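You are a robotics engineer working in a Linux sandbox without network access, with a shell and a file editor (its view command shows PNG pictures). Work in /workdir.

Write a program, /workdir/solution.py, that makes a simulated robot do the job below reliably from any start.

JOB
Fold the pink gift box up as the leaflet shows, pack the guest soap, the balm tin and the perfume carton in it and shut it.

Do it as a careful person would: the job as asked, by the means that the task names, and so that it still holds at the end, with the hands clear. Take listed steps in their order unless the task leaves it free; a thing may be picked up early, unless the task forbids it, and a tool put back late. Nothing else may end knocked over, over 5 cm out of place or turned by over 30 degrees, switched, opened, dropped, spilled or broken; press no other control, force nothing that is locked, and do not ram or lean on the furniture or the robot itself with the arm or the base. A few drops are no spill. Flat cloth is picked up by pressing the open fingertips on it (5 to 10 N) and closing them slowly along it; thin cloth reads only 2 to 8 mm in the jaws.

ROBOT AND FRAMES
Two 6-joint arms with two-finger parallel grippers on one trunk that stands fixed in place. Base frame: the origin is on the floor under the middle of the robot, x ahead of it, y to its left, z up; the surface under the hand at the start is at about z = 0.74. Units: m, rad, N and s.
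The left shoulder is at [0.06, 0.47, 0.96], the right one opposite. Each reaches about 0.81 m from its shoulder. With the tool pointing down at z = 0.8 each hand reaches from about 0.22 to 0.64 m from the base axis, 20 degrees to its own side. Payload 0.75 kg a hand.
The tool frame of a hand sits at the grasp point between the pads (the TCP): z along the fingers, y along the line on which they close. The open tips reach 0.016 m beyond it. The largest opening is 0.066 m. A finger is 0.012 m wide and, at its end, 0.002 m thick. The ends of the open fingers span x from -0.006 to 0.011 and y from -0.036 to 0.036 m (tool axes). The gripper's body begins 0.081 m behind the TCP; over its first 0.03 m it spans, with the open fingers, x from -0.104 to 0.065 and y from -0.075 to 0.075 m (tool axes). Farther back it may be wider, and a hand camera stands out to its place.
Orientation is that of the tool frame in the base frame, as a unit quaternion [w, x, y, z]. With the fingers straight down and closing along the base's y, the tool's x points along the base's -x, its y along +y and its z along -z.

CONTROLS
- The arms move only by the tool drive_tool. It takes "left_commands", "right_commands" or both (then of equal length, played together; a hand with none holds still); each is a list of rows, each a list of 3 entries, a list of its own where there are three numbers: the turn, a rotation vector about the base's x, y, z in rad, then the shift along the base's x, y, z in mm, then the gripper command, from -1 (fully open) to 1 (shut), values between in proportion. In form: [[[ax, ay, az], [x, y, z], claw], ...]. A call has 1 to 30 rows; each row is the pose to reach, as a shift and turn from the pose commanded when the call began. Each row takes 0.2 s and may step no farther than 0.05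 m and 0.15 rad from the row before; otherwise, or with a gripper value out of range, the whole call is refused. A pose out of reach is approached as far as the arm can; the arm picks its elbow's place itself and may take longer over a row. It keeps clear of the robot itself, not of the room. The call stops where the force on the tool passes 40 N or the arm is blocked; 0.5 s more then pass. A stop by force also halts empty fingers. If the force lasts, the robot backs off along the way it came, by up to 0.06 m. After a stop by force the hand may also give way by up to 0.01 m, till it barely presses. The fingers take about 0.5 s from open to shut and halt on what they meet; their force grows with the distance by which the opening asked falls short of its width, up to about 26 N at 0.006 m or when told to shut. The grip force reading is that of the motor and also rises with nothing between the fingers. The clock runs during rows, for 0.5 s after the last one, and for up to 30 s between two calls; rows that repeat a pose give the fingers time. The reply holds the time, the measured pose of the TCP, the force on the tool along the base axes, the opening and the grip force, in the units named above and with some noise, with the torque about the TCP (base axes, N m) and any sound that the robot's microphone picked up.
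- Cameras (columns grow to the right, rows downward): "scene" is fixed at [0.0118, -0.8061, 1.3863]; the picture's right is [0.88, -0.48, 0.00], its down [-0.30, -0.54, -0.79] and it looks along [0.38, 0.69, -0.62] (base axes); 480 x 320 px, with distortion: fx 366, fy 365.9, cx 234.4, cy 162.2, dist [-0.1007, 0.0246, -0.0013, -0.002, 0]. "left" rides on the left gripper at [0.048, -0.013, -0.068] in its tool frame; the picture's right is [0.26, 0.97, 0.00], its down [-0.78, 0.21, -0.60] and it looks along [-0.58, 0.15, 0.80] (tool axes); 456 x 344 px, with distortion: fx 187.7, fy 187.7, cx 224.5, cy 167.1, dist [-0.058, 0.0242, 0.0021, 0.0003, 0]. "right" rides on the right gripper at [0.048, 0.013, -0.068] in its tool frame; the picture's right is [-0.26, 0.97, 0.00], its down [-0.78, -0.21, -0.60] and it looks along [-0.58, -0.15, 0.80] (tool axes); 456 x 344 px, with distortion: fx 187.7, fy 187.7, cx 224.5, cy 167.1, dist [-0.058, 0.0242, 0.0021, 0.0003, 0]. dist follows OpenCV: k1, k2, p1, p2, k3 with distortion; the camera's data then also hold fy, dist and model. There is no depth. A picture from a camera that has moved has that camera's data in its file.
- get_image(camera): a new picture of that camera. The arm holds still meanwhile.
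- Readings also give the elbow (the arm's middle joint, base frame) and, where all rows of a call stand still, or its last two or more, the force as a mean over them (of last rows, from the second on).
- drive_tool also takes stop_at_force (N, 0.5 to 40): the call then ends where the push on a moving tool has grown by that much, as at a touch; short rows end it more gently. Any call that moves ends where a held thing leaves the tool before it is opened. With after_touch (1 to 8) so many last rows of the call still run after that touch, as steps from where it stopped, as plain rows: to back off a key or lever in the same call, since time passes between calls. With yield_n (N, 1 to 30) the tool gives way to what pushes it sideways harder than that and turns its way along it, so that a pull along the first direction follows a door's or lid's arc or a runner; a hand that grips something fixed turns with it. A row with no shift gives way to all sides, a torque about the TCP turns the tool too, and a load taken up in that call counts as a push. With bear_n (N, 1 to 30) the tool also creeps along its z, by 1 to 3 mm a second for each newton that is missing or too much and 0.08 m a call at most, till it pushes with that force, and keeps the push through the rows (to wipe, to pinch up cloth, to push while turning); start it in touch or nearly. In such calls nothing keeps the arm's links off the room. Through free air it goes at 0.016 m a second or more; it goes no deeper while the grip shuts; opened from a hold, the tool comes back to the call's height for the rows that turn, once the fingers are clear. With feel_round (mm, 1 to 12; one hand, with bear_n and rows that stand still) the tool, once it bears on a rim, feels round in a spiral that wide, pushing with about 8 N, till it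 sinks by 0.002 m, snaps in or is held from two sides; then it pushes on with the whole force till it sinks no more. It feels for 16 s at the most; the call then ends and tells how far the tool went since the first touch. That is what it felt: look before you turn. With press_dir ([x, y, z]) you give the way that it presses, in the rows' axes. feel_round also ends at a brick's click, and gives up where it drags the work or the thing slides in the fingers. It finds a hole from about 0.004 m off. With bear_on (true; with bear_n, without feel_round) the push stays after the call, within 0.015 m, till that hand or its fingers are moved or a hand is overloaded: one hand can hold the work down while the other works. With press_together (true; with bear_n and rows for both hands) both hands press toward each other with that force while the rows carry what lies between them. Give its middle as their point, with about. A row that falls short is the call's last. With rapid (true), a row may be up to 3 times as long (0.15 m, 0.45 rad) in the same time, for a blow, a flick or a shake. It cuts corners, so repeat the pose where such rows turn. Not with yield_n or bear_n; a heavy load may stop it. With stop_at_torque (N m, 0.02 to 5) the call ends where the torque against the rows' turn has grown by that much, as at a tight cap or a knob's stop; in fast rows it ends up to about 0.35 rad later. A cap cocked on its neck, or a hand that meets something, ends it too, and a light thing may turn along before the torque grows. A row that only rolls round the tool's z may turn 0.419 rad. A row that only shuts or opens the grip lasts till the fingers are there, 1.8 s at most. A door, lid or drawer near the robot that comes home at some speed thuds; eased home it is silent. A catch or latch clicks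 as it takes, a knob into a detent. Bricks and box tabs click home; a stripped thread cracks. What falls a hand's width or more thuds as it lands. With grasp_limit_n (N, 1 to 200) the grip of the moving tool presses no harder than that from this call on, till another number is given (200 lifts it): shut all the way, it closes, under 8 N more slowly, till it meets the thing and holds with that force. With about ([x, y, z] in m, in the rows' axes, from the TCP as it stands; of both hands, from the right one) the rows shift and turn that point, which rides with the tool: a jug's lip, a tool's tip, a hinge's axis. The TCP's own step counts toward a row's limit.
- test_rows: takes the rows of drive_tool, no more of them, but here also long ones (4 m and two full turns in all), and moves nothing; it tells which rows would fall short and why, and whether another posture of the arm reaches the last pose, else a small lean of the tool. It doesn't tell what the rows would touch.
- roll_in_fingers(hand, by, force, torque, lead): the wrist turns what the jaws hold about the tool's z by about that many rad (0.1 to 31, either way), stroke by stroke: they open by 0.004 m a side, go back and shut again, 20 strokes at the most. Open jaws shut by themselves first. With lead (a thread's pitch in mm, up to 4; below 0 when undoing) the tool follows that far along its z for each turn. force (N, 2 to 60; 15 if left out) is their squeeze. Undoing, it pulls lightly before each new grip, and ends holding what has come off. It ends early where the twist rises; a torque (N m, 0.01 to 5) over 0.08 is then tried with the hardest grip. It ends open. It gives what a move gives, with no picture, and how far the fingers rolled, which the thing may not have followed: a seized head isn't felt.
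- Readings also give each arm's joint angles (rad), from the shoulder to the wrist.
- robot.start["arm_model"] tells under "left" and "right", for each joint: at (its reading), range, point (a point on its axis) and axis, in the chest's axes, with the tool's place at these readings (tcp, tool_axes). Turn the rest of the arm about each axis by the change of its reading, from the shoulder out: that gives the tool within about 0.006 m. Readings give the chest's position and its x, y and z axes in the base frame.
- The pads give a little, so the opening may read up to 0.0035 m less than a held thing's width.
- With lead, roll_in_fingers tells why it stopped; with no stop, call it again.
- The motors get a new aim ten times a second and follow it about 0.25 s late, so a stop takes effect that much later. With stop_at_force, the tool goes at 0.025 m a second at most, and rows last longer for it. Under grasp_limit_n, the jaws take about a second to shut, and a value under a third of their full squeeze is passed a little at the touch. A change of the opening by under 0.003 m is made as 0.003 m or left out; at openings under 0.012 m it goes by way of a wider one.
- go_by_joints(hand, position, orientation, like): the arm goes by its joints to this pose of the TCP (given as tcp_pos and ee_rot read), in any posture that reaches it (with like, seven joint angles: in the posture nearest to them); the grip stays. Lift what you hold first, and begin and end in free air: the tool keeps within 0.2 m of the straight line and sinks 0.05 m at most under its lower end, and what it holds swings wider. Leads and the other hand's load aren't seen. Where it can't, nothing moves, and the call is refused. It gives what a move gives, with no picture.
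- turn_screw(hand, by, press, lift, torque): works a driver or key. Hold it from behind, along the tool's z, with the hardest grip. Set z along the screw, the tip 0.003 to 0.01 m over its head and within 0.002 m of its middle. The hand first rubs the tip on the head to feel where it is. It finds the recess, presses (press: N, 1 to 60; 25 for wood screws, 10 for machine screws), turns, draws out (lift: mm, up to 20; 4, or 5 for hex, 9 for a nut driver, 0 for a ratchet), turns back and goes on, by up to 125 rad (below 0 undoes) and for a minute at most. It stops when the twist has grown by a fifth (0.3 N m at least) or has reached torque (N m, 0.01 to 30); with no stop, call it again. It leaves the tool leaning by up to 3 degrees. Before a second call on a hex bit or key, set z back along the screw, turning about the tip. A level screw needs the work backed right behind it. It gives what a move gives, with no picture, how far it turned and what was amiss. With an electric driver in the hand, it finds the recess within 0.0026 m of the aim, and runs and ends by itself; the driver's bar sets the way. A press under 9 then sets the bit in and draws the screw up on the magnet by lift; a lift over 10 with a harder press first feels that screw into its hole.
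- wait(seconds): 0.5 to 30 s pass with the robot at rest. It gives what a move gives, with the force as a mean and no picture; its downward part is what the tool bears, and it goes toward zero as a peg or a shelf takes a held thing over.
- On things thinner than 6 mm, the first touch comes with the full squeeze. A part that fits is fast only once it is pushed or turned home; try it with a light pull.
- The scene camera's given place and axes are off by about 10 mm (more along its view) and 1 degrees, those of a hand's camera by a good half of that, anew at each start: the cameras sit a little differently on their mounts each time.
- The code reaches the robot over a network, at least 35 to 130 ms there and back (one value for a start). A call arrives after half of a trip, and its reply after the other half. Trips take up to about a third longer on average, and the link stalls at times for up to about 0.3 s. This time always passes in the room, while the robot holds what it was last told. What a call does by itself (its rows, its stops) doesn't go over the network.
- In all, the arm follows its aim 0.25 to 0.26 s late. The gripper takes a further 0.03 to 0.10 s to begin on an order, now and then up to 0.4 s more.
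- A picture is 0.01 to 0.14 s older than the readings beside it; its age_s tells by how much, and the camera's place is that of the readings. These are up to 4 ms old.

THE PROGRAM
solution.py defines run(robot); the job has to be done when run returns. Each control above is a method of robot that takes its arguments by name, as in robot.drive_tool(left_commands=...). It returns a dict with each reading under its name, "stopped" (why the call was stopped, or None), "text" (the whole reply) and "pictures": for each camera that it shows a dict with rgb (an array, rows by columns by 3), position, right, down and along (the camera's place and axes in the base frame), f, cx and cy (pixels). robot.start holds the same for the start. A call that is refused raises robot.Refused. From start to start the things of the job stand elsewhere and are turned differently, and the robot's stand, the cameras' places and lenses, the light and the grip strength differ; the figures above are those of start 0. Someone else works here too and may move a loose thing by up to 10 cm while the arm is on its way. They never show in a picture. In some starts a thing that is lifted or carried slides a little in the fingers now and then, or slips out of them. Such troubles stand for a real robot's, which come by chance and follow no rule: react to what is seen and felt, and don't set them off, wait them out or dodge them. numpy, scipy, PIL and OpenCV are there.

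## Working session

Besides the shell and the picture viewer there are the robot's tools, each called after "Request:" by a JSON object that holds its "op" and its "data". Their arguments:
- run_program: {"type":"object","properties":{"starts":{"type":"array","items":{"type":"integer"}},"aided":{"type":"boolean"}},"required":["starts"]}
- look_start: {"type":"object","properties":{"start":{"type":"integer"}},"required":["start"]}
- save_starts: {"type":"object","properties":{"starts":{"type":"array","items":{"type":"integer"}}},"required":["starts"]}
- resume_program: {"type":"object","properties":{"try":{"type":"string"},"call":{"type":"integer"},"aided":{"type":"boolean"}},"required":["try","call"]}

Start 0 reads:
clock: 0.0
left_tcp_pos: [0.2867, -0.0046, 0.9441]
left_ee_rot: [-0.005, 0.003, 1.0, 0.009]
left_wrist_force: [-0.5, 0.0, 0.0]
left_torque: [-0.02, -0.03, -0.01]
left_width: 0.066
left_finger_force: 0.0
left_joint angles: [1.124, 0.656, 0.0, 0.972, 0.002, 1.534, 1.119]
left_elbow: [0.1599, 0.2619, 1.1608]
right_tcp_pos: [0.3142, -0.3391, 1.054]
right_ee_rot: [-0.006, -0.001, 1.0, -0.003]
right_wrist_force: [-0.6, 0.0, -0.8]
right_torque: [-0.01, 0.05, 0.02]
right_width: 0.066
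right_finger_force: 0.0
right_joint angles: [0.475, -0.232, 0.0, 1.843, 0.0, 1.545, 0.473]
right_elbow: [0.05, -0.475, 1.2659]
chest position: [0.0003, -0.0001, 0.96]
chest axes: [[1.0, -0.0002, 0.0], [0.0002, 1.0, 0.0], [0.0, 0.0, 1.0]]
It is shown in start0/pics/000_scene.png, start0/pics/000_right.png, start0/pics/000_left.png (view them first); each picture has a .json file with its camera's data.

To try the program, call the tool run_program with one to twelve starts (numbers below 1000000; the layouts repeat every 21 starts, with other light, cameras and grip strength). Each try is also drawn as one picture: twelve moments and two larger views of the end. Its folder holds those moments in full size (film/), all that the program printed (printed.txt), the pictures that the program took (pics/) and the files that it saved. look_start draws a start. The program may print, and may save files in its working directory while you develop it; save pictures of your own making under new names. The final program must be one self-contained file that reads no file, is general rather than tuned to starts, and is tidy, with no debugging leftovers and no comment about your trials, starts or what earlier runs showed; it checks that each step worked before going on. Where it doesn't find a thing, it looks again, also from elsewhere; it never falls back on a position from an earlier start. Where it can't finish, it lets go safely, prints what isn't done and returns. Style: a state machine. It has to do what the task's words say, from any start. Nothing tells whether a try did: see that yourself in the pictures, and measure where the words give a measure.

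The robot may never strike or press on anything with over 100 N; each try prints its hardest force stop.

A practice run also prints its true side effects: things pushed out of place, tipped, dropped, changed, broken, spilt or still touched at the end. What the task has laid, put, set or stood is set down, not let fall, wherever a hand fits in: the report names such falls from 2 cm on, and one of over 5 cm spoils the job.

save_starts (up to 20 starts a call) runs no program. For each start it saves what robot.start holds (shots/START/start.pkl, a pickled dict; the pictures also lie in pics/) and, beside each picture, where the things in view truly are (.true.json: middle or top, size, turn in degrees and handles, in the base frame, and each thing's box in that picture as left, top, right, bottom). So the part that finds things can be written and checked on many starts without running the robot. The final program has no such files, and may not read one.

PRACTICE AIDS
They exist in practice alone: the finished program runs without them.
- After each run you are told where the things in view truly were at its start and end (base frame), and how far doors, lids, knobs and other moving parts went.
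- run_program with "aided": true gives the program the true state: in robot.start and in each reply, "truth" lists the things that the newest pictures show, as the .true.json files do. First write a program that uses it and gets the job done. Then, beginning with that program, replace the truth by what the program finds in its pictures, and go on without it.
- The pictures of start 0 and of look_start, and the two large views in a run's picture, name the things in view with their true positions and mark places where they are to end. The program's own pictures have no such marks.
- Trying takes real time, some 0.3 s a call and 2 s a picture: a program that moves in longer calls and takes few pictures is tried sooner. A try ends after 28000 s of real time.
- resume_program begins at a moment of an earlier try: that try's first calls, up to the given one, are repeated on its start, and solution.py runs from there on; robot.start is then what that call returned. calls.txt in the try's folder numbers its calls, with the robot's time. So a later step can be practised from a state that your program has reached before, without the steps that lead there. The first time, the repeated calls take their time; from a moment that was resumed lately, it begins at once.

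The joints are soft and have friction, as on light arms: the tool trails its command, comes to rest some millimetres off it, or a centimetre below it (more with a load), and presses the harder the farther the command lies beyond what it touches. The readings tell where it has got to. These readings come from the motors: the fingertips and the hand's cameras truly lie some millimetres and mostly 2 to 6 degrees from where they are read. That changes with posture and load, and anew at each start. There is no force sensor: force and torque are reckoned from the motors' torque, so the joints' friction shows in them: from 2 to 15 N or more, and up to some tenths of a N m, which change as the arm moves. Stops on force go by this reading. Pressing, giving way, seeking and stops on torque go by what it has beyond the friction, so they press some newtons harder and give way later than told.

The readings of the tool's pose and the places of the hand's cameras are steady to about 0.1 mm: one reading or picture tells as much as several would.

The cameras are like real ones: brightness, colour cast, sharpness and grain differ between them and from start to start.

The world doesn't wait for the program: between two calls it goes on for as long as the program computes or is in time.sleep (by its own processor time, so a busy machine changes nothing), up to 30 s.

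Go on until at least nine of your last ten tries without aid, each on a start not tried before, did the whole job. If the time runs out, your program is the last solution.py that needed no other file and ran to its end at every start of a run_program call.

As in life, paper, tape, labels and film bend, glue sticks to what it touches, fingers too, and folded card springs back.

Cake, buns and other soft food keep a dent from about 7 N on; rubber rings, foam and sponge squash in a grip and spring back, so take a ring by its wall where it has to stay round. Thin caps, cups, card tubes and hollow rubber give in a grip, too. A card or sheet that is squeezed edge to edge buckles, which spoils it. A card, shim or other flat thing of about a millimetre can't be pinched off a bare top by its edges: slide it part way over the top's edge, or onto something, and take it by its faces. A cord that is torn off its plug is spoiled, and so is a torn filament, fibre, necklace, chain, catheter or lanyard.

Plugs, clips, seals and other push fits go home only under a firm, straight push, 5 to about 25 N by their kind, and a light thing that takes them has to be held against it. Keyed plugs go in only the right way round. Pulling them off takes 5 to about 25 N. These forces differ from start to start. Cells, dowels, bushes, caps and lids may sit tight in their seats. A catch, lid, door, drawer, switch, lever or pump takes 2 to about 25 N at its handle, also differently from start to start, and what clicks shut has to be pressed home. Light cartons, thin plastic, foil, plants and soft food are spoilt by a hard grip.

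```bash
cd /workdir; ls -laR . | head -60; for f in start0/pics/*.json; do echo $f; cat $f; echo; done; nproc; free -g; python3 --version
```

```text
.:
total 16
drwxr-xr-x  4 agent agent 4096 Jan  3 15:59 .
drwxr-xr-x 22 root  root  4096 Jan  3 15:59 ..
drwxr-xr-x  2 agent agent 4096 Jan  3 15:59 pics
drwxr-xr-x  3 agent agent 4096 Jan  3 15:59 start0

./pics:
total 8
drwxr-xr-x 2 agent agent 4096 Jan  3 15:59 .
drwxr-xr-x 4 agent agent 4096 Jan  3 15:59 ..

./start0:
total 12
drwxr-xr-x 3 agent agent 4096 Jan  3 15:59 .
drwxr-xr-x 4 agent agent 4096 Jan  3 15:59 ..
drwxr-xr-x 2 agent agent 4096 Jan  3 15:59 pics

./start0/pics:
total 664
drwxr-xr-x 2 agent agent   4096 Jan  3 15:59 .
drwxr-xr-x 3 agent agent   4096 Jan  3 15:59 ..
-rw-r--r-- 1 agent agent    275 Jan  1  1970 000_left.json
-rw-r--r-- 1 agent agent 194388 Jan  1  1970 000_left.png
-rw-r--r-- 1 agent agent    277 Jan  1  1970 000_right.json
-rw-r--r-- 1 agent agent 213805 Jan  1  1970 000_right.png
-rw-r--r-- 1 agent agent    278 Jan  1  1970 000_scene.json
-rw-r--r-- 1 agent agent 244716 Jan  1  1970 000_scene.png
start0/pics/000_left.json
{"position": [0.2397, -0.0176, 1.012], "right": [-0.2508, 0.9678, 0.0185], "down": [0.7823, 0.1914, 0.5928], "along": [0.5702, 0.1631, -0.8051], "f": 187.7, "cx": 224.5, "cy": 167.1, "fy": 187.7, "dist": [-0.058, 0.0242, 0.0021, 0.0003, 0], "model": "radial", "age_s": 0.089}
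start0/pics/000_right.json
{"position": [0.2669, -0.3257, 1.1229], "right": [0.2552, 0.9669, -0.0091], "down": [0.7824, -0.201, 0.5895], "along": [0.5681, -0.1576, -0.8077], "f": 187.7, "cx": 224.5, "cy": 167.1, "fy": 187.7, "dist": [-0.058, 0.0242, 0.0021, 0.0003, 0], "model": "radial", "age_s": 0.076}
start0/pics/000_scene.json
{"position": [0.0118, -0.8061, 1.3863], "right": [0.8752, -0.4837, 0.0], "down": [-0.2996, -0.5421, -0.7851], "along": [0.3798, 0.6871, -0.6194], "f": 366.0, "cx": 234.4, "cy": 162.2, "fy": 365.9, "dist": [-0.1007, 0.0246, -0.0013, -0.002, 0], "model": "radial", "age_s": 0.074}
2
               total        used        free      shared  buff/cache   available
Mem:               3           0           3           0           0           3
Swap:              0           0           0
Python 3.13.15
```

View /workdir/start0/pics/000_scene.png

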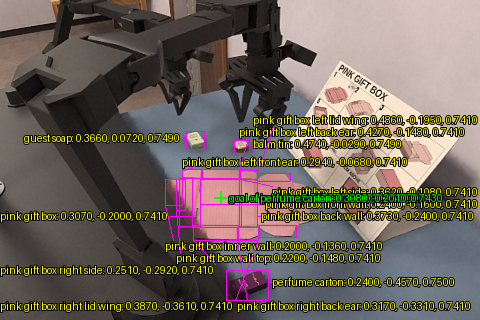

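View /workdir/start0/pics/000_right.png

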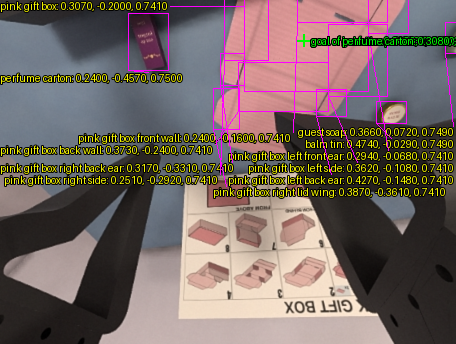

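View /workdir/start0/pics/000_left.png

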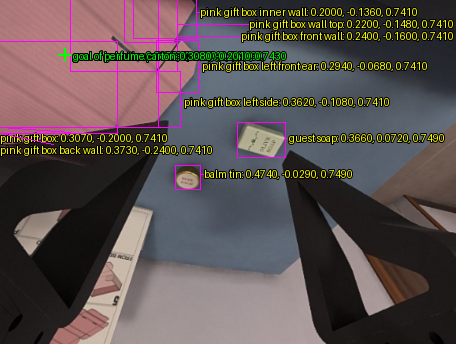

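Request:
{"op": "save_starts", "data": {"starts": [0,1,2,3,4,5,6,7,8,9,10,11,12,13,14,15,16,17,18,19]}}

```text
shots/0: start.pkl, pics/000_scene.true.json, pics/000_right.true.json, pics/000_left.true.json
shots/1: start.pkl, pics/000_scene.true.json, pics/000_right.true.json, pics/000_left.true.json
shots/2: start.pkl, pics/000_scene.true.json, pics/000_right.true.json, pics/000_left.true.json
shots/3: start.pkl, pics/000_scene.true.json, pics/000_right.true.json, pics/000_left.true.json
shots/4: start.pkl, pics/000_scene.true.json, pics/000_right.true.json, pics/000_left.true.json
shots/5: start.pkl, pics/000_scene.true.json, pics/000_right.true.json, pics/000_left.true.json
shots/6: start.pkl, pics/000_scene.true.json, pics/000_right.true.json, pics/000_left.true.json
shots/7: start.pkl, pics/000_scene.true.json, pics/000_right.true.json, pics/000_left.true.json
shots/8: start.pkl, pics/000_scene.true.json, pics/000_right.true.json, pics/000_left.true.json
shots/9: start.pkl, pics/000_scene.true.json, pics/000_right.true.json, pics/000_left.true.json
shots/10: start.pkl, pics/000_scene.true.json, pics/000_right.true.json, pics/000_left.true.json
shots/11: start.pkl, pics/000_scene.true.json, pics/000_right.true.json, pics/000_left.true.json
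shots/12: start.pkl, pics/000_scene.true.json, pics/000_right.true.json, pics/000_left.true.json
shots/13: start.pkl, pics/000_scene.true.json, pics/000_right.true.json, pics/000_left.true.json
shots/14: start.pkl, pics/000_scene.true.json, pics/000_right.true.json, pics/000_left.true.json
shots/15: start.pkl, pics/000_scene.true.json, pics/000_right.true.json, pics/000_left.true.json
shots/16: start.pkl, pics/000_scene.true.json, pics/000_right.true.json, pics/000_left.true.json
shots/17: start.pkl, pics/000_scene.true.json, pics/000_right.true.json, pics/000_left.true.json
shots/18: start.pkl, pics/000_scene.true.json, pics/000_right.true.json, pics/000_left.true.json
shots/19: start.pkl, pics/000_scene.true.json, pics/000_right.true.json, pics/000_left.true.json
```

Request:
{"op": "save_starts", "data": {"starts": [20]}}

```text
shots/20: start.pkl, pics/000_scene.true.json, pics/000_right.true.json, pics/000_left.true.json
```

```bash
cd /workdir; ls -R shots/0; python3 -c "
import json
for t in json.load(open('shots/0/pics/000_scene.true.json')) if True else []:
    print(t)
"; cat shots/0/pics/000_scene.true.json | head -c 6000; python3 -c "
import pickle
s=pickle.load(open('shots/0/start.pkl','rb'))
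for k,v in s.items():
    if k=='pictures':
        for c,p in v.items(): print(c,{a:b for a,b in p.items() if a!='rgb'})
    else: print(k,v)
"
```

```text
shots/0:
pics
start.pkl

shots/0/pics:
000_left.json
000_left.png
000_left.true.json
000_right.json
000_right.png
000_right.true.json
000_scene.json
000_scene.png
000_scene.true.json
time_s
things
{"time_s": 0.0, "things": [{"name": "pink gift box", "centre": [0.307, -0.2, 0.741], "size": [0.173, 0.113, 0.003], "yaw": -121.0, "tilt": 0, "foot_top_z": [0.74, 0.743], "box": [192, 178, 241, 227]}, {"name": "guest soap", "centre": [0.366, 0.072, 0.749], "size": [0.042, 0.066, 0.019], "yaw": 176.0, "tilt": 0, "foot_top_z": [0.74, 0.759], "box": [186, 131, 204, 149]}, {"name": "pink gift box inside", "top": [0.308, -0.201, 0.743], "size": [0.146, 0.076], "yaw": -121.0}, {"name": "balm tin", "centre": [0.474, -0.029, 0.749], "size": [0.044, 0.044, 0.019], "yaw": 88.0, "tilt": 0, "foot_top_z": [0.74, 0.759], "box": [234, 140, 249, 153]}, {"name": "perfume carton", "centre": [0.24, -0.457, 0.75], "size": [0.034, 0.078, 0.02], "yaw": -96.0, "tilt": 0, "foot_top_z": [0.74, 0.76], "box": [226, 270, 268, 300]}, {"name": "pink gift box left front ear", "centre": [0.294, -0.068, 0.741], "handles": [[0.273, -0.065, 0.741]], "moves": "turns", "axis": [0.51, 0.86, 0.0], "pivot": [0.316, -0.08, 0.741], "now": -0.0, "shut_open": [90.0, 0.0], "box": [182, 169, 202, 178]}, {"name": "pink gift box left side", "centre": [0.362, -0.108, 0.741], "moves": "turns", "axis": [0.86, -0.51, 0.0], "pivot": [0.351, -0.126, 0.741], "now": 0.0, "shut_open": [90.0, 0.0], "box": [201, 169, 240, 179]}, {"name": "pink gift box inner wall", "centre": [0.2, -0.136, 0.741], "handles": [[0.189, -0.13, 0.741]], "moves": "turns", "axis": [0.51, 0.86, 0.0], "pivot":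 [0.217, -0.146, 0.741], "now": 0.0, "shut_open": [90.0, 0.0], "box": [165, 179, 182, 205]}, {"name": "pink gift box wall top", "centre": [0.22, -0.148, 0.741], "moves": "turns", "axis": [0.51, 0.86, 0.0], "pivot": [0.223, -0.15, 0.741], "now": -0.0, "shut_open": [90.0, 0.0], "box": [176, 179, 185, 210]}, {"name": "pink gift box front wall", "centre": [0.24, -0.16, 0.741], "moves": "turns", "axis": [0.51, 0.86, 0.0], "pivot": [0.258, -0.171, 0.741], "now": -0.0, "shut_open": [90.0, 0.0], "box": [179, 178, 200, 226]}, {"name": "pink gift box left back ear", "centre": [0.427, -0.148, 0.741], "handles": [[0.437, -0.164, 0.741]], "moves": "turns", "axis": [-0.51, -0.86, 0.0], "pivot": [0.408, -0.135, 0.741], "now": 0.0, "shut_open": [90.0, 0.0], "box": [239, 170, 257, 179]}, {"name": "pink gift box right back ear", "centre": [0.317, -0.331, 0.741], "handles": [[0.334, -0.336, 0.741]], "moves": "turns", "axis": [-0.51, -0.86, 0.0], "pivot": [0.297, -0.32, 0.741], "now": 0.0, "shut_open": [90.0, 0.0], "box": [237, 227, 258, 240]}, {"name": "pink gift box back wall", "centre": [0.373, -0.24, 0.741], "moves": "turns", "axis": [-0.51, -0.86, 0.0], "pivot": [0.355, -0.229, 0.741], "now": -0.0, "shut_open": [90.0, 0.0], "box": [239, 179, 257, 227]}, {"name": "pink gift box right lid wing", "centre": [0.387, -0.361, 0.741], "handles": [[0.39, -0.374, 0.741]], "moves": "turns", "axis": [-0.86, 0.51, 0.0], "pivot": [0.393, -0.347, 0.741], "now": 0.0, "shut_open": [90.0, 0.0], "box": [259, 225, 296, 237]}, {"name": "pink gift box right side", "centre": [0.251, -0.292, 0.741], "moves": "turns", "axis": [-0.86, 0.51, 0.0], "pivot": [0.262, -0.274, 0.741], "now": 0.0, "shut_open": [90.0, 0.0], "box": [193, 225, 238, 240]}, {"name": "pink gift box left lid wing", "centre": [0.486, -0.195,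 0.741], "handles": [[0.5, -0.191, 0.741]], "moves": "turns", "axis": [0.86, -0.51, 0.0], "pivot": [0.477, -0.206, 0.741], "now": 0.0, "shut_open": [90.0, 0.0], "box": [257, 173, 290, 181]}]}stopped None
text clock: 0.0
left_tcp_pos: [0.2867, -0.0046, 0.9441]
left_ee_rot: [-0.005, 0.003, 1.0, 0.009]
left_wrist_force: [-0.5, 0.0, 0.0]
left_torque: [-0.02, -0.03, -0.01]
left_width: 0.066
left_finger_force: 0.0
left_joint angles: [1.124, 0.656, 0.0, 0.972, 0.002, 1.534, 1.119]
left_elbow: [0.1599, 0.2619, 1.1608]
right_tcp_pos: [0.3142, -0.3391, 1.054]
right_ee_rot: [-0.006, -0.001, 1.0, -0.003]
right_wrist_force: [-0.6, 0.0, -0.8]
right_torque: [-0.01, 0.05, 0.02]
right_width: 0.066
right_finger_force: 0.0
right_joint angles: [0.475, -0.232, 0.0, 1.843, 0.0, 1.545, 0.473]
right_elbow: [0.05, -0.475, 1.2659]
chest position: [0.0003, -0.0001, 0.96]
chest axes: [[1.0, -0.0002, 0.0], [0.0002, 1.0, 0.0], [0.0, 0.0, 1.0]]
clock 0.0
left_tcp_pos [0.2867, -0.0046, 0.9441]
left_ee_rot [-0.005, 0.003, 1.0, 0.009]
left_wrist_force [-0.5, 0.0, 0.0]
left_torque [-0.02, -0.03, -0.01]
left_width 0.066
left_finger_force 0.0
left_joint angles [1.124, 0.656, 0.0, 0.972, 0.002, 1.534, 1.119]
left_elbow [0.1599, 0.2619, 1.1608]
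right_tcp_pos [0.3142, -0.3391, 1.054]
right_ee_rot [-0.006, -0.001, 1.0, -0.003]
right_wrist_force [-0.6, 0.0, -0.8]
right_torque [-0.01, 0.05, 0.02]
right_width 0.066
right_finger_force 0.0
right_joint angles [0.475, -0.232, 0.0, 1.843, 0.0, 1.545, 0.473]
right_elbow [0.05, -0.475, 1.2659]
chest position [0.0003, -0.0001, 0.96]
chest axes [[1.0, -0.0002, 0.0], [0.0002, 1.0, 0.0], [0.0, 0.0, 1.0]]
scene {'position': array([ 0.0118, -0.8061,  1.3863]), 'right': array([ 0.8752, -0.4837,  0.    ]), 'down': array([-0.2996, -0.5421, -0.7851]), 'along': array([ 0.3798,  0.6871, -0.6194]), 'f': 366.0, 'cx': 234.4, 'cy': 162.2, 'fy': 365.9, 'dist': array([-0.1007,  0.0246, -0.0013, -0.002 ,  0.    ]), 'model': 'radial', 'age_s': 0.074}
right {'position': array([ 0.2669, -0.3257,  1.1229]), 'right': array([ 0.2552,  0.9669, -0.0091]), 'down': array([ 0.7824, -0.201 ,  0.5895]), 'along': array([ 0.5681, -0.1576, -0.8077]), 'f': 187.7, 'cx': 224.5, 'cy': 167.1, 'fy': 187.7, 'dist': array([-0.058 ,  0.0242,  0.0021,  0.0003,  0.    ]), 'model': 'radial', 'age_s': 0.076}
left {'position': array([ 0.2397, -0.0176,  1.012 ]), 'right': array([-0.2508,  0.9678,  0.0185]), 'down': array([0.7823, 0.1914, 0.5928]), 'along': array([ 0.5702,  0.1631, -0.8051]), 'f': 187.7, 'cx': 224.5, 'cy': 167.1, 'fy': 187.7, 'dist': array([-0.058 ,  0.0242,  0.0021,  0.0003,  0.    ]), 'model': 'radial', 'age_s': 0.089}
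arm_model {'left': {'at': [1.12417, 0.65677, 0.0, 0.97197, 0.00209, 1.53345, 1.11858], 'range': [[-3.05433, 3.05433], [-1.81514, 1.22173], [0.0, 0.0], [0.03491, 3.10669], [-3.05433, 3.05433], [-1.8326, 2.19911], [-3.05433, 3.05433]], 'point': [[0.06, 0.47, -0.048], [0.06, 0.47, 0.0], [0.06, 0.47, 0.0], [0.1595, 0.2623, 0.2012], [0.2457, 0.0822, 0.1896], [0.2888, -0.0079, 0.1838], [0.2877, -0.006, 0.0791]], 'axis': [[0.0, 0.0, -1.0], [0.9019, 0.4319, 0.0], [0.0, 0.0, 0.0], [0.9019, 0.4319, 0.0], [-0.4311, 0.9004, 0.058], [0.9019, 0.432, -0.002], [0.0108, -0.0178, 0.9998]], 'slides': [False, False, False, False, False, False, False], 'tcp': [0.2867, -0.0043, -0.0159], 'tool_axes': [[-0.9999, 0.0046, 0.0101], [0.0048, 0.9998, 0.0177], [-0.01, 0.0178, -0.9998]]}, 'right': {'at': [0.47543, -0.23248, 0.0, 1.84272, 0.0007, 1.54479, 0.47281], 'range': [[-3.05433, 3.05433], [-1.81514, 1.22173], [0.0, 0.0], [0.03491, 3.10669], [-3.05433, 3.05433], [-1.8326, 2.19911], [-3.05433, 3.05433]], 'point': [[0.06, -0.47, -0.0481], [0.06, -0.47, 0.0], [0.06, -0.47, 0.0], [0.0501, -0.4751, 0.3056], [0.2278, -0.3836, 0.2977], [0.3166, -0.3379, 0.2938], [0.3153, -0.3385, 0.1891]], 'axis': [[0.0, 0.0, 1.0], [-0.4577, 0.8891, 0.0], [0.0, 0.0, 0.0], [-0.4577, 0.8891, 0.0], [0.8884, 0.4574, -0.0395], [-0.4577, 0.8891, 0.0007], [-0.0123, -0.0056, -0.9999]], 'slides': [False, False, False, False, False, False, False], 'tcp': [0.3142, -0.339, 0.0941], 'tool_axes': [[-0.9999, -0.0018, 0.0115], [-0.0018, 1.0, -0.0056], [-0.0115, -0.0056, -0.9999]]}}
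```

```bash
cd /workdir; mkdir -p view; cat > mont.py <<'E'
import sys, cv2, numpy as np
def mont(files, out, cols=3, scale=1.0, label=True):
    ims=[]
    for f in files:
        im=cv2.imread(f) if isinstance(f,str) else f
        if scale!=1: im=cv2.resize(im,None,fx=scale,fy=scale,interpolation=cv2.INTER_CUBIC if scale>1 else cv2.INTER_AREA)
        if label and isinstance(f,str):
            cv2.putText(im,f[-28:],(3,12),cv2.FONT_HERSHEY_SIMPLEX,0.4,(0,255,255),1)
        ims.append(im)
    h=max(i.shape[0] for i in ims); w=max(i.shape[1] for i in ims)
    rows=(len(ims)+cols-1)//cols
    M=np.zeros((rows*h,cols*w,3),np.uint8)
    for k,i in enumerate(ims):
        r,c=divmod(k,cols); M[r*h:r*h+i.shape[0],c*w:c*w+i.shape[1]]=i
    cv2.imwrite(out,M)
if __name__=='__main__':
    mont(sys.argv[4:],sys.argv[1],int(sys.argv[2]),float(sys.argv[3]))
E
python3 mont.py view/a.png 1 3 shots/0/pics/000_scene.png
python3 mont.py view/b.png 4 1 shots/{0,1,2,3,4,5,6,7,8,9,10,11}/pics/000_scene.png
python3 mont.py view/c.png 3 1 shots/{12,13,14,15,16,17,18,19,20}/pics/000_scene.png
python3 - <<'E'
import json
for s in range(21):
    T={}
    for c in ['scene','left','right']:
        for t in json.load(open(f'shots/{s}/pics/000_{c}.true.json'))['things']: T[t['name']]=t
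    print(s, [(n,T[n]['centre'],T[n]['yaw'],T[n]['size']) for n in T if 'size' in T[n] and 'centre' in T[n]])
E
```

```text
0 [('pink gift box', [0.307, -0.2, 0.741], -121.0, [0.173, 0.113, 0.003]), ('guest soap', [0.366, 0.072, 0.749], 176.0, [0.042, 0.066, 0.019]), ('balm tin', [0.474, -0.029, 0.749], 88.0, [0.044, 0.044, 0.019]), ('perfume carton', [0.24, -0.457, 0.75], -96.0, [0.034, 0.078, 0.02])]
1 [('pink gift box', [0.377, -0.181, 0.741], -81.0, [0.173, 0.113, 0.003]), ('guest soap', [0.271, -0.019, 0.749], -133.0, [0.042, 0.066, 0.019]), ('balm tin', [0.381, 0.03, 0.749], 21.0, [0.044, 0.044, 0.019]), ('perfume carton', [0.543, -0.395, 0.75], 135.0, [0.034, 0.078, 0.02])]
2 [('pink gift box', [0.441, 0.003, 0.741], 124.0, [0.173, 0.113, 0.003]), ('guest soap', [0.304, 0.18, 0.749], -79.0, [0.042, 0.066, 0.019]), ('balm tin', [0.49, 0.268, 0.749], 35.0, [0.044, 0.044, 0.019]), ('perfume carton', [0.381, -0.351, 0.75], -114.0, [0.034, 0.078, 0.02])]
3 [('pink gift box', [0.411, -0.049, 0.741], 107.0, [0.173, 0.113, 0.003]), ('guest soap', [0.396, 0.135, 0.749], -68.0, [0.042, 0.066, 0.019]), ('balm tin', [0.52, 0.209, 0.749], 92.0, [0.044, 0.044, 0.019]), ('perfume carton', [0.378, -0.267, 0.75], -158.0, [0.034, 0.078, 0.02])]
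4 [('pink gift box', [0.335, -0.02, 0.741], -82.0, [0.173, 0.113, 0.003]), ('guest soap', [0.371, 0.145, 0.749], 83.0, [0.042, 0.066, 0.019]), ('balm tin', [0.466, 0.21, 0.749], -129.0, [0.044, 0.044, 0.019]), ('perfume carton', [0.295, -0.228, 0.75], -50.0, [0.034, 0.078, 0.02])]
5 [('pink gift box', [0.309, -0.066, 0.741], -108.0, [0.173, 0.113, 0.003]), ('guest soap', [0.419, 0.157, 0.749], -12.0, [0.042, 0.066, 0.019]), ('balm tin', [0.328, 0.148, 0.749], 69.0, [0.044, 0.044, 0.019]), ('perfume carton', [0.537, -0.248, 0.75], -30.0, [0.034, 0.078, 0.02])]
6 [('pink gift box', [0.341, -0.109, 0.741], -76.0, [0.173, 0.113, 0.003]), ('guest soap', [0.434, 0.21, 0.749], -133.0, [0.042, 0.066, 0.019]), ('balm tin', [0.296, 0.112, 0.749], -87.0, [0.044, 0.044, 0.019]), ('perfume carton', [0.32, -0.297, 0.75], -170.0, [0.034, 0.078, 0.02]), ('gift box leaflet', [0.705, -0.141, 0.873], -94.0, [0.42, 0.193, 0.265])]
7 [('pink gift box', [0.358, -0.003, 0.741], -103.0, [0.173, 0.113, 0.003]), ('guest soap', [0.497, 0.285, 0.749], 79.0, [0.042, 0.066, 0.019]), ('balm tin', [0.397, 0.256, 0.749], 164.0, [0.044, 0.044, 0.019]), ('perfume carton', [0.477, -0.241, 0.75], -8.0, [0.034, 0.078, 0.02])]
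8 [('pink gift box', [0.401, -0.005, 0.741], -50.0, [0.173, 0.113, 0.003]), ('guest soap', [0.307, 0.181, 0.749], -173.0, [0.042, 0.066, 0.019]), ('balm tin', [0.448, 0.268, 0.749], 65.0, [0.044, 0.044, 0.019]), ('perfume carton', [0.517, -0.375, 0.75], -164.0, [0.034, 0.078, 0.02])]
9 [('pink gift box', [0.409, -0.014, 0.741], -93.0, [0.173, 0.113, 0.003]), ('guest soap', [0.355, 0.165, 0.749], -107.0, [0.042, 0.066, 0.019]), ('balm tin', [0.298, 0.244, 0.749], 177.0, [0.044, 0.044, 0.019]), ('perfume carton', [0.488, -0.275, 0.75], 97.0, [0.034, 0.078, 0.02])]
10 [('pink gift box', [0.381, 0.038, 0.741], -75.0, [0.173, 0.113, 0.003]), ('guest soap', [0.328, 0.26, 0.749], -46.0, [0.042, 0.066, 0.019]), ('balm tin', [0.474, 0.261, 0.749], -102.0, [0.044, 0.044, 0.019]), ('perfume carton', [0.353, -0.164, 0.75], -97.0, [0.034, 0.078, 0.02])]
11 [('pink gift box', [0.414, -0.12, 0.741], -56.0, [0.173, 0.113, 0.003]), ('guest soap', [0.321, 0.024, 0.749], 132.0, [0.042, 0.066, 0.019]), ('balm tin', [0.455, 0.135, 0.749], 161.0, [0.044, 0.044, 0.019]), ('perfume carton', [0.522, -0.318, 0.75], 24.0, [0.034, 0.078, 0.02])]
12 [('pink gift box', [0.299, -0.116, 0.741], -103.0, [0.173, 0.113, 0.003]), ('guest soap', [0.307, 0.126, 0.749], -177.0, [0.042, 0.066, 0.019]), ('balm tin', [0.4, 0.122, 0.749], -118.0, [0.044, 0.044, 0.019]), ('perfume carton', [0.282, -0.335, 0.75], 27.0, [0.034, 0.078, 0.02])]
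13 [('pink gift box', [0.314, -0.008, 0.741], -85.0, [0.173, 0.113, 0.003]), ('guest soap', [0.447, 0.28, 0.749], -50.0, [0.042, 0.066, 0.019]), ('balm tin', [0.615, 0.125, 0.749], 126.0, [0.044, 0.044, 0.019]), ('perfume carton', [0.336, -0.278, 0.75], -123.0, [0.034, 0.078, 0.02])]
14 [('pink gift box', [0.419, -0.063, 0.741], 161.0, [0.173, 0.113, 0.003]), ('guest soap', [0.231, 0.039, 0.749], -166.0, [0.042, 0.066, 0.019]), ('balm tin', [0.286, 0.112, 0.749], -3.0, [0.044, 0.044, 0.019]), ('perfume carton', [0.533, -0.25, 0.75], -52.0, [0.034, 0.078, 0.02])]
15 [('pink gift box', [0.321, 0.021, 0.741], -122.0, [0.173, 0.113, 0.003]), ('guest soap', [0.553, 0.141, 0.749], 117.0, [0.042, 0.066, 0.019]), ('balm tin', [0.454, 0.204, 0.749], -22.0, [0.044, 0.044, 0.019]), ('perfume carton', [0.463, -0.25, 0.75], -110.0, [0.034, 0.078, 0.02])]
16 [('pink gift box', [0.46, 0.015, 0.741], 86.0, [0.173, 0.113, 0.003]), ('guest soap', [0.478, 0.206, 0.749], 34.0, [0.042, 0.066, 0.019]), ('balm tin', [0.574, 0.204, 0.749], 158.0, [0.044, 0.044, 0.019]), ('perfume carton', [0.318, -0.183, 0.75], 90.0, [0.034, 0.078, 0.02])]
17 [('pink gift box', [0.455, -0.096, 0.741], -146.0, [0.173, 0.113, 0.003]), ('guest soap', [0.324, 0.155, 0.749], 69.0, [0.042, 0.066, 0.019]), ('balm tin', [0.494, 0.18, 0.749], -11.0, [0.044, 0.044, 0.019]), ('perfume carton', [0.256, -0.245, 0.75], 131.0, [0.034, 0.078, 0.02])]
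18 [('pink gift box', [0.41, -0.023, 0.741], -156.0, [0.173, 0.113, 0.003]), ('guest soap', [0.56, 0.323, 0.749], -13.0, [0.042, 0.066, 0.019]), ('balm tin', [0.47, 0.217, 0.749], -72.0, [0.044, 0.044, 0.019]), ('perfume carton', [0.404, -0.303, 0.75], -45.0, [0.034, 0.078, 0.02])]
19 [('pink gift box', [0.416, -0.07, 0.741], -120.0, [0.173, 0.113, 0.003]), ('guest soap', [0.542, 0.266, 0.749], 101.0, [0.042, 0.066, 0.019]), ('balm tin', [0.303, 0.151, 0.749], -5.0, [0.044, 0.044, 0.019]), ('perfume carton', [0.598, -0.268, 0.75], 135.0, [0.034, 0.078, 0.02])]
20 [('pink gift box', [0.437, 0.001, 0.741], 76.0, [0.173, 0.113, 0.003]), ('guest soap', [0.348, 0.232, 0.749], -121.0, [0.042, 0.066, 0.019]), ('balm tin', [0.57, 0.226, 0.749], -61.0, [0.044, 0.044, 0.019]), ('perfume carton', [0.319, -0.139, 0.75], 73.0, [0.034, 0.078, 0.02])]
```

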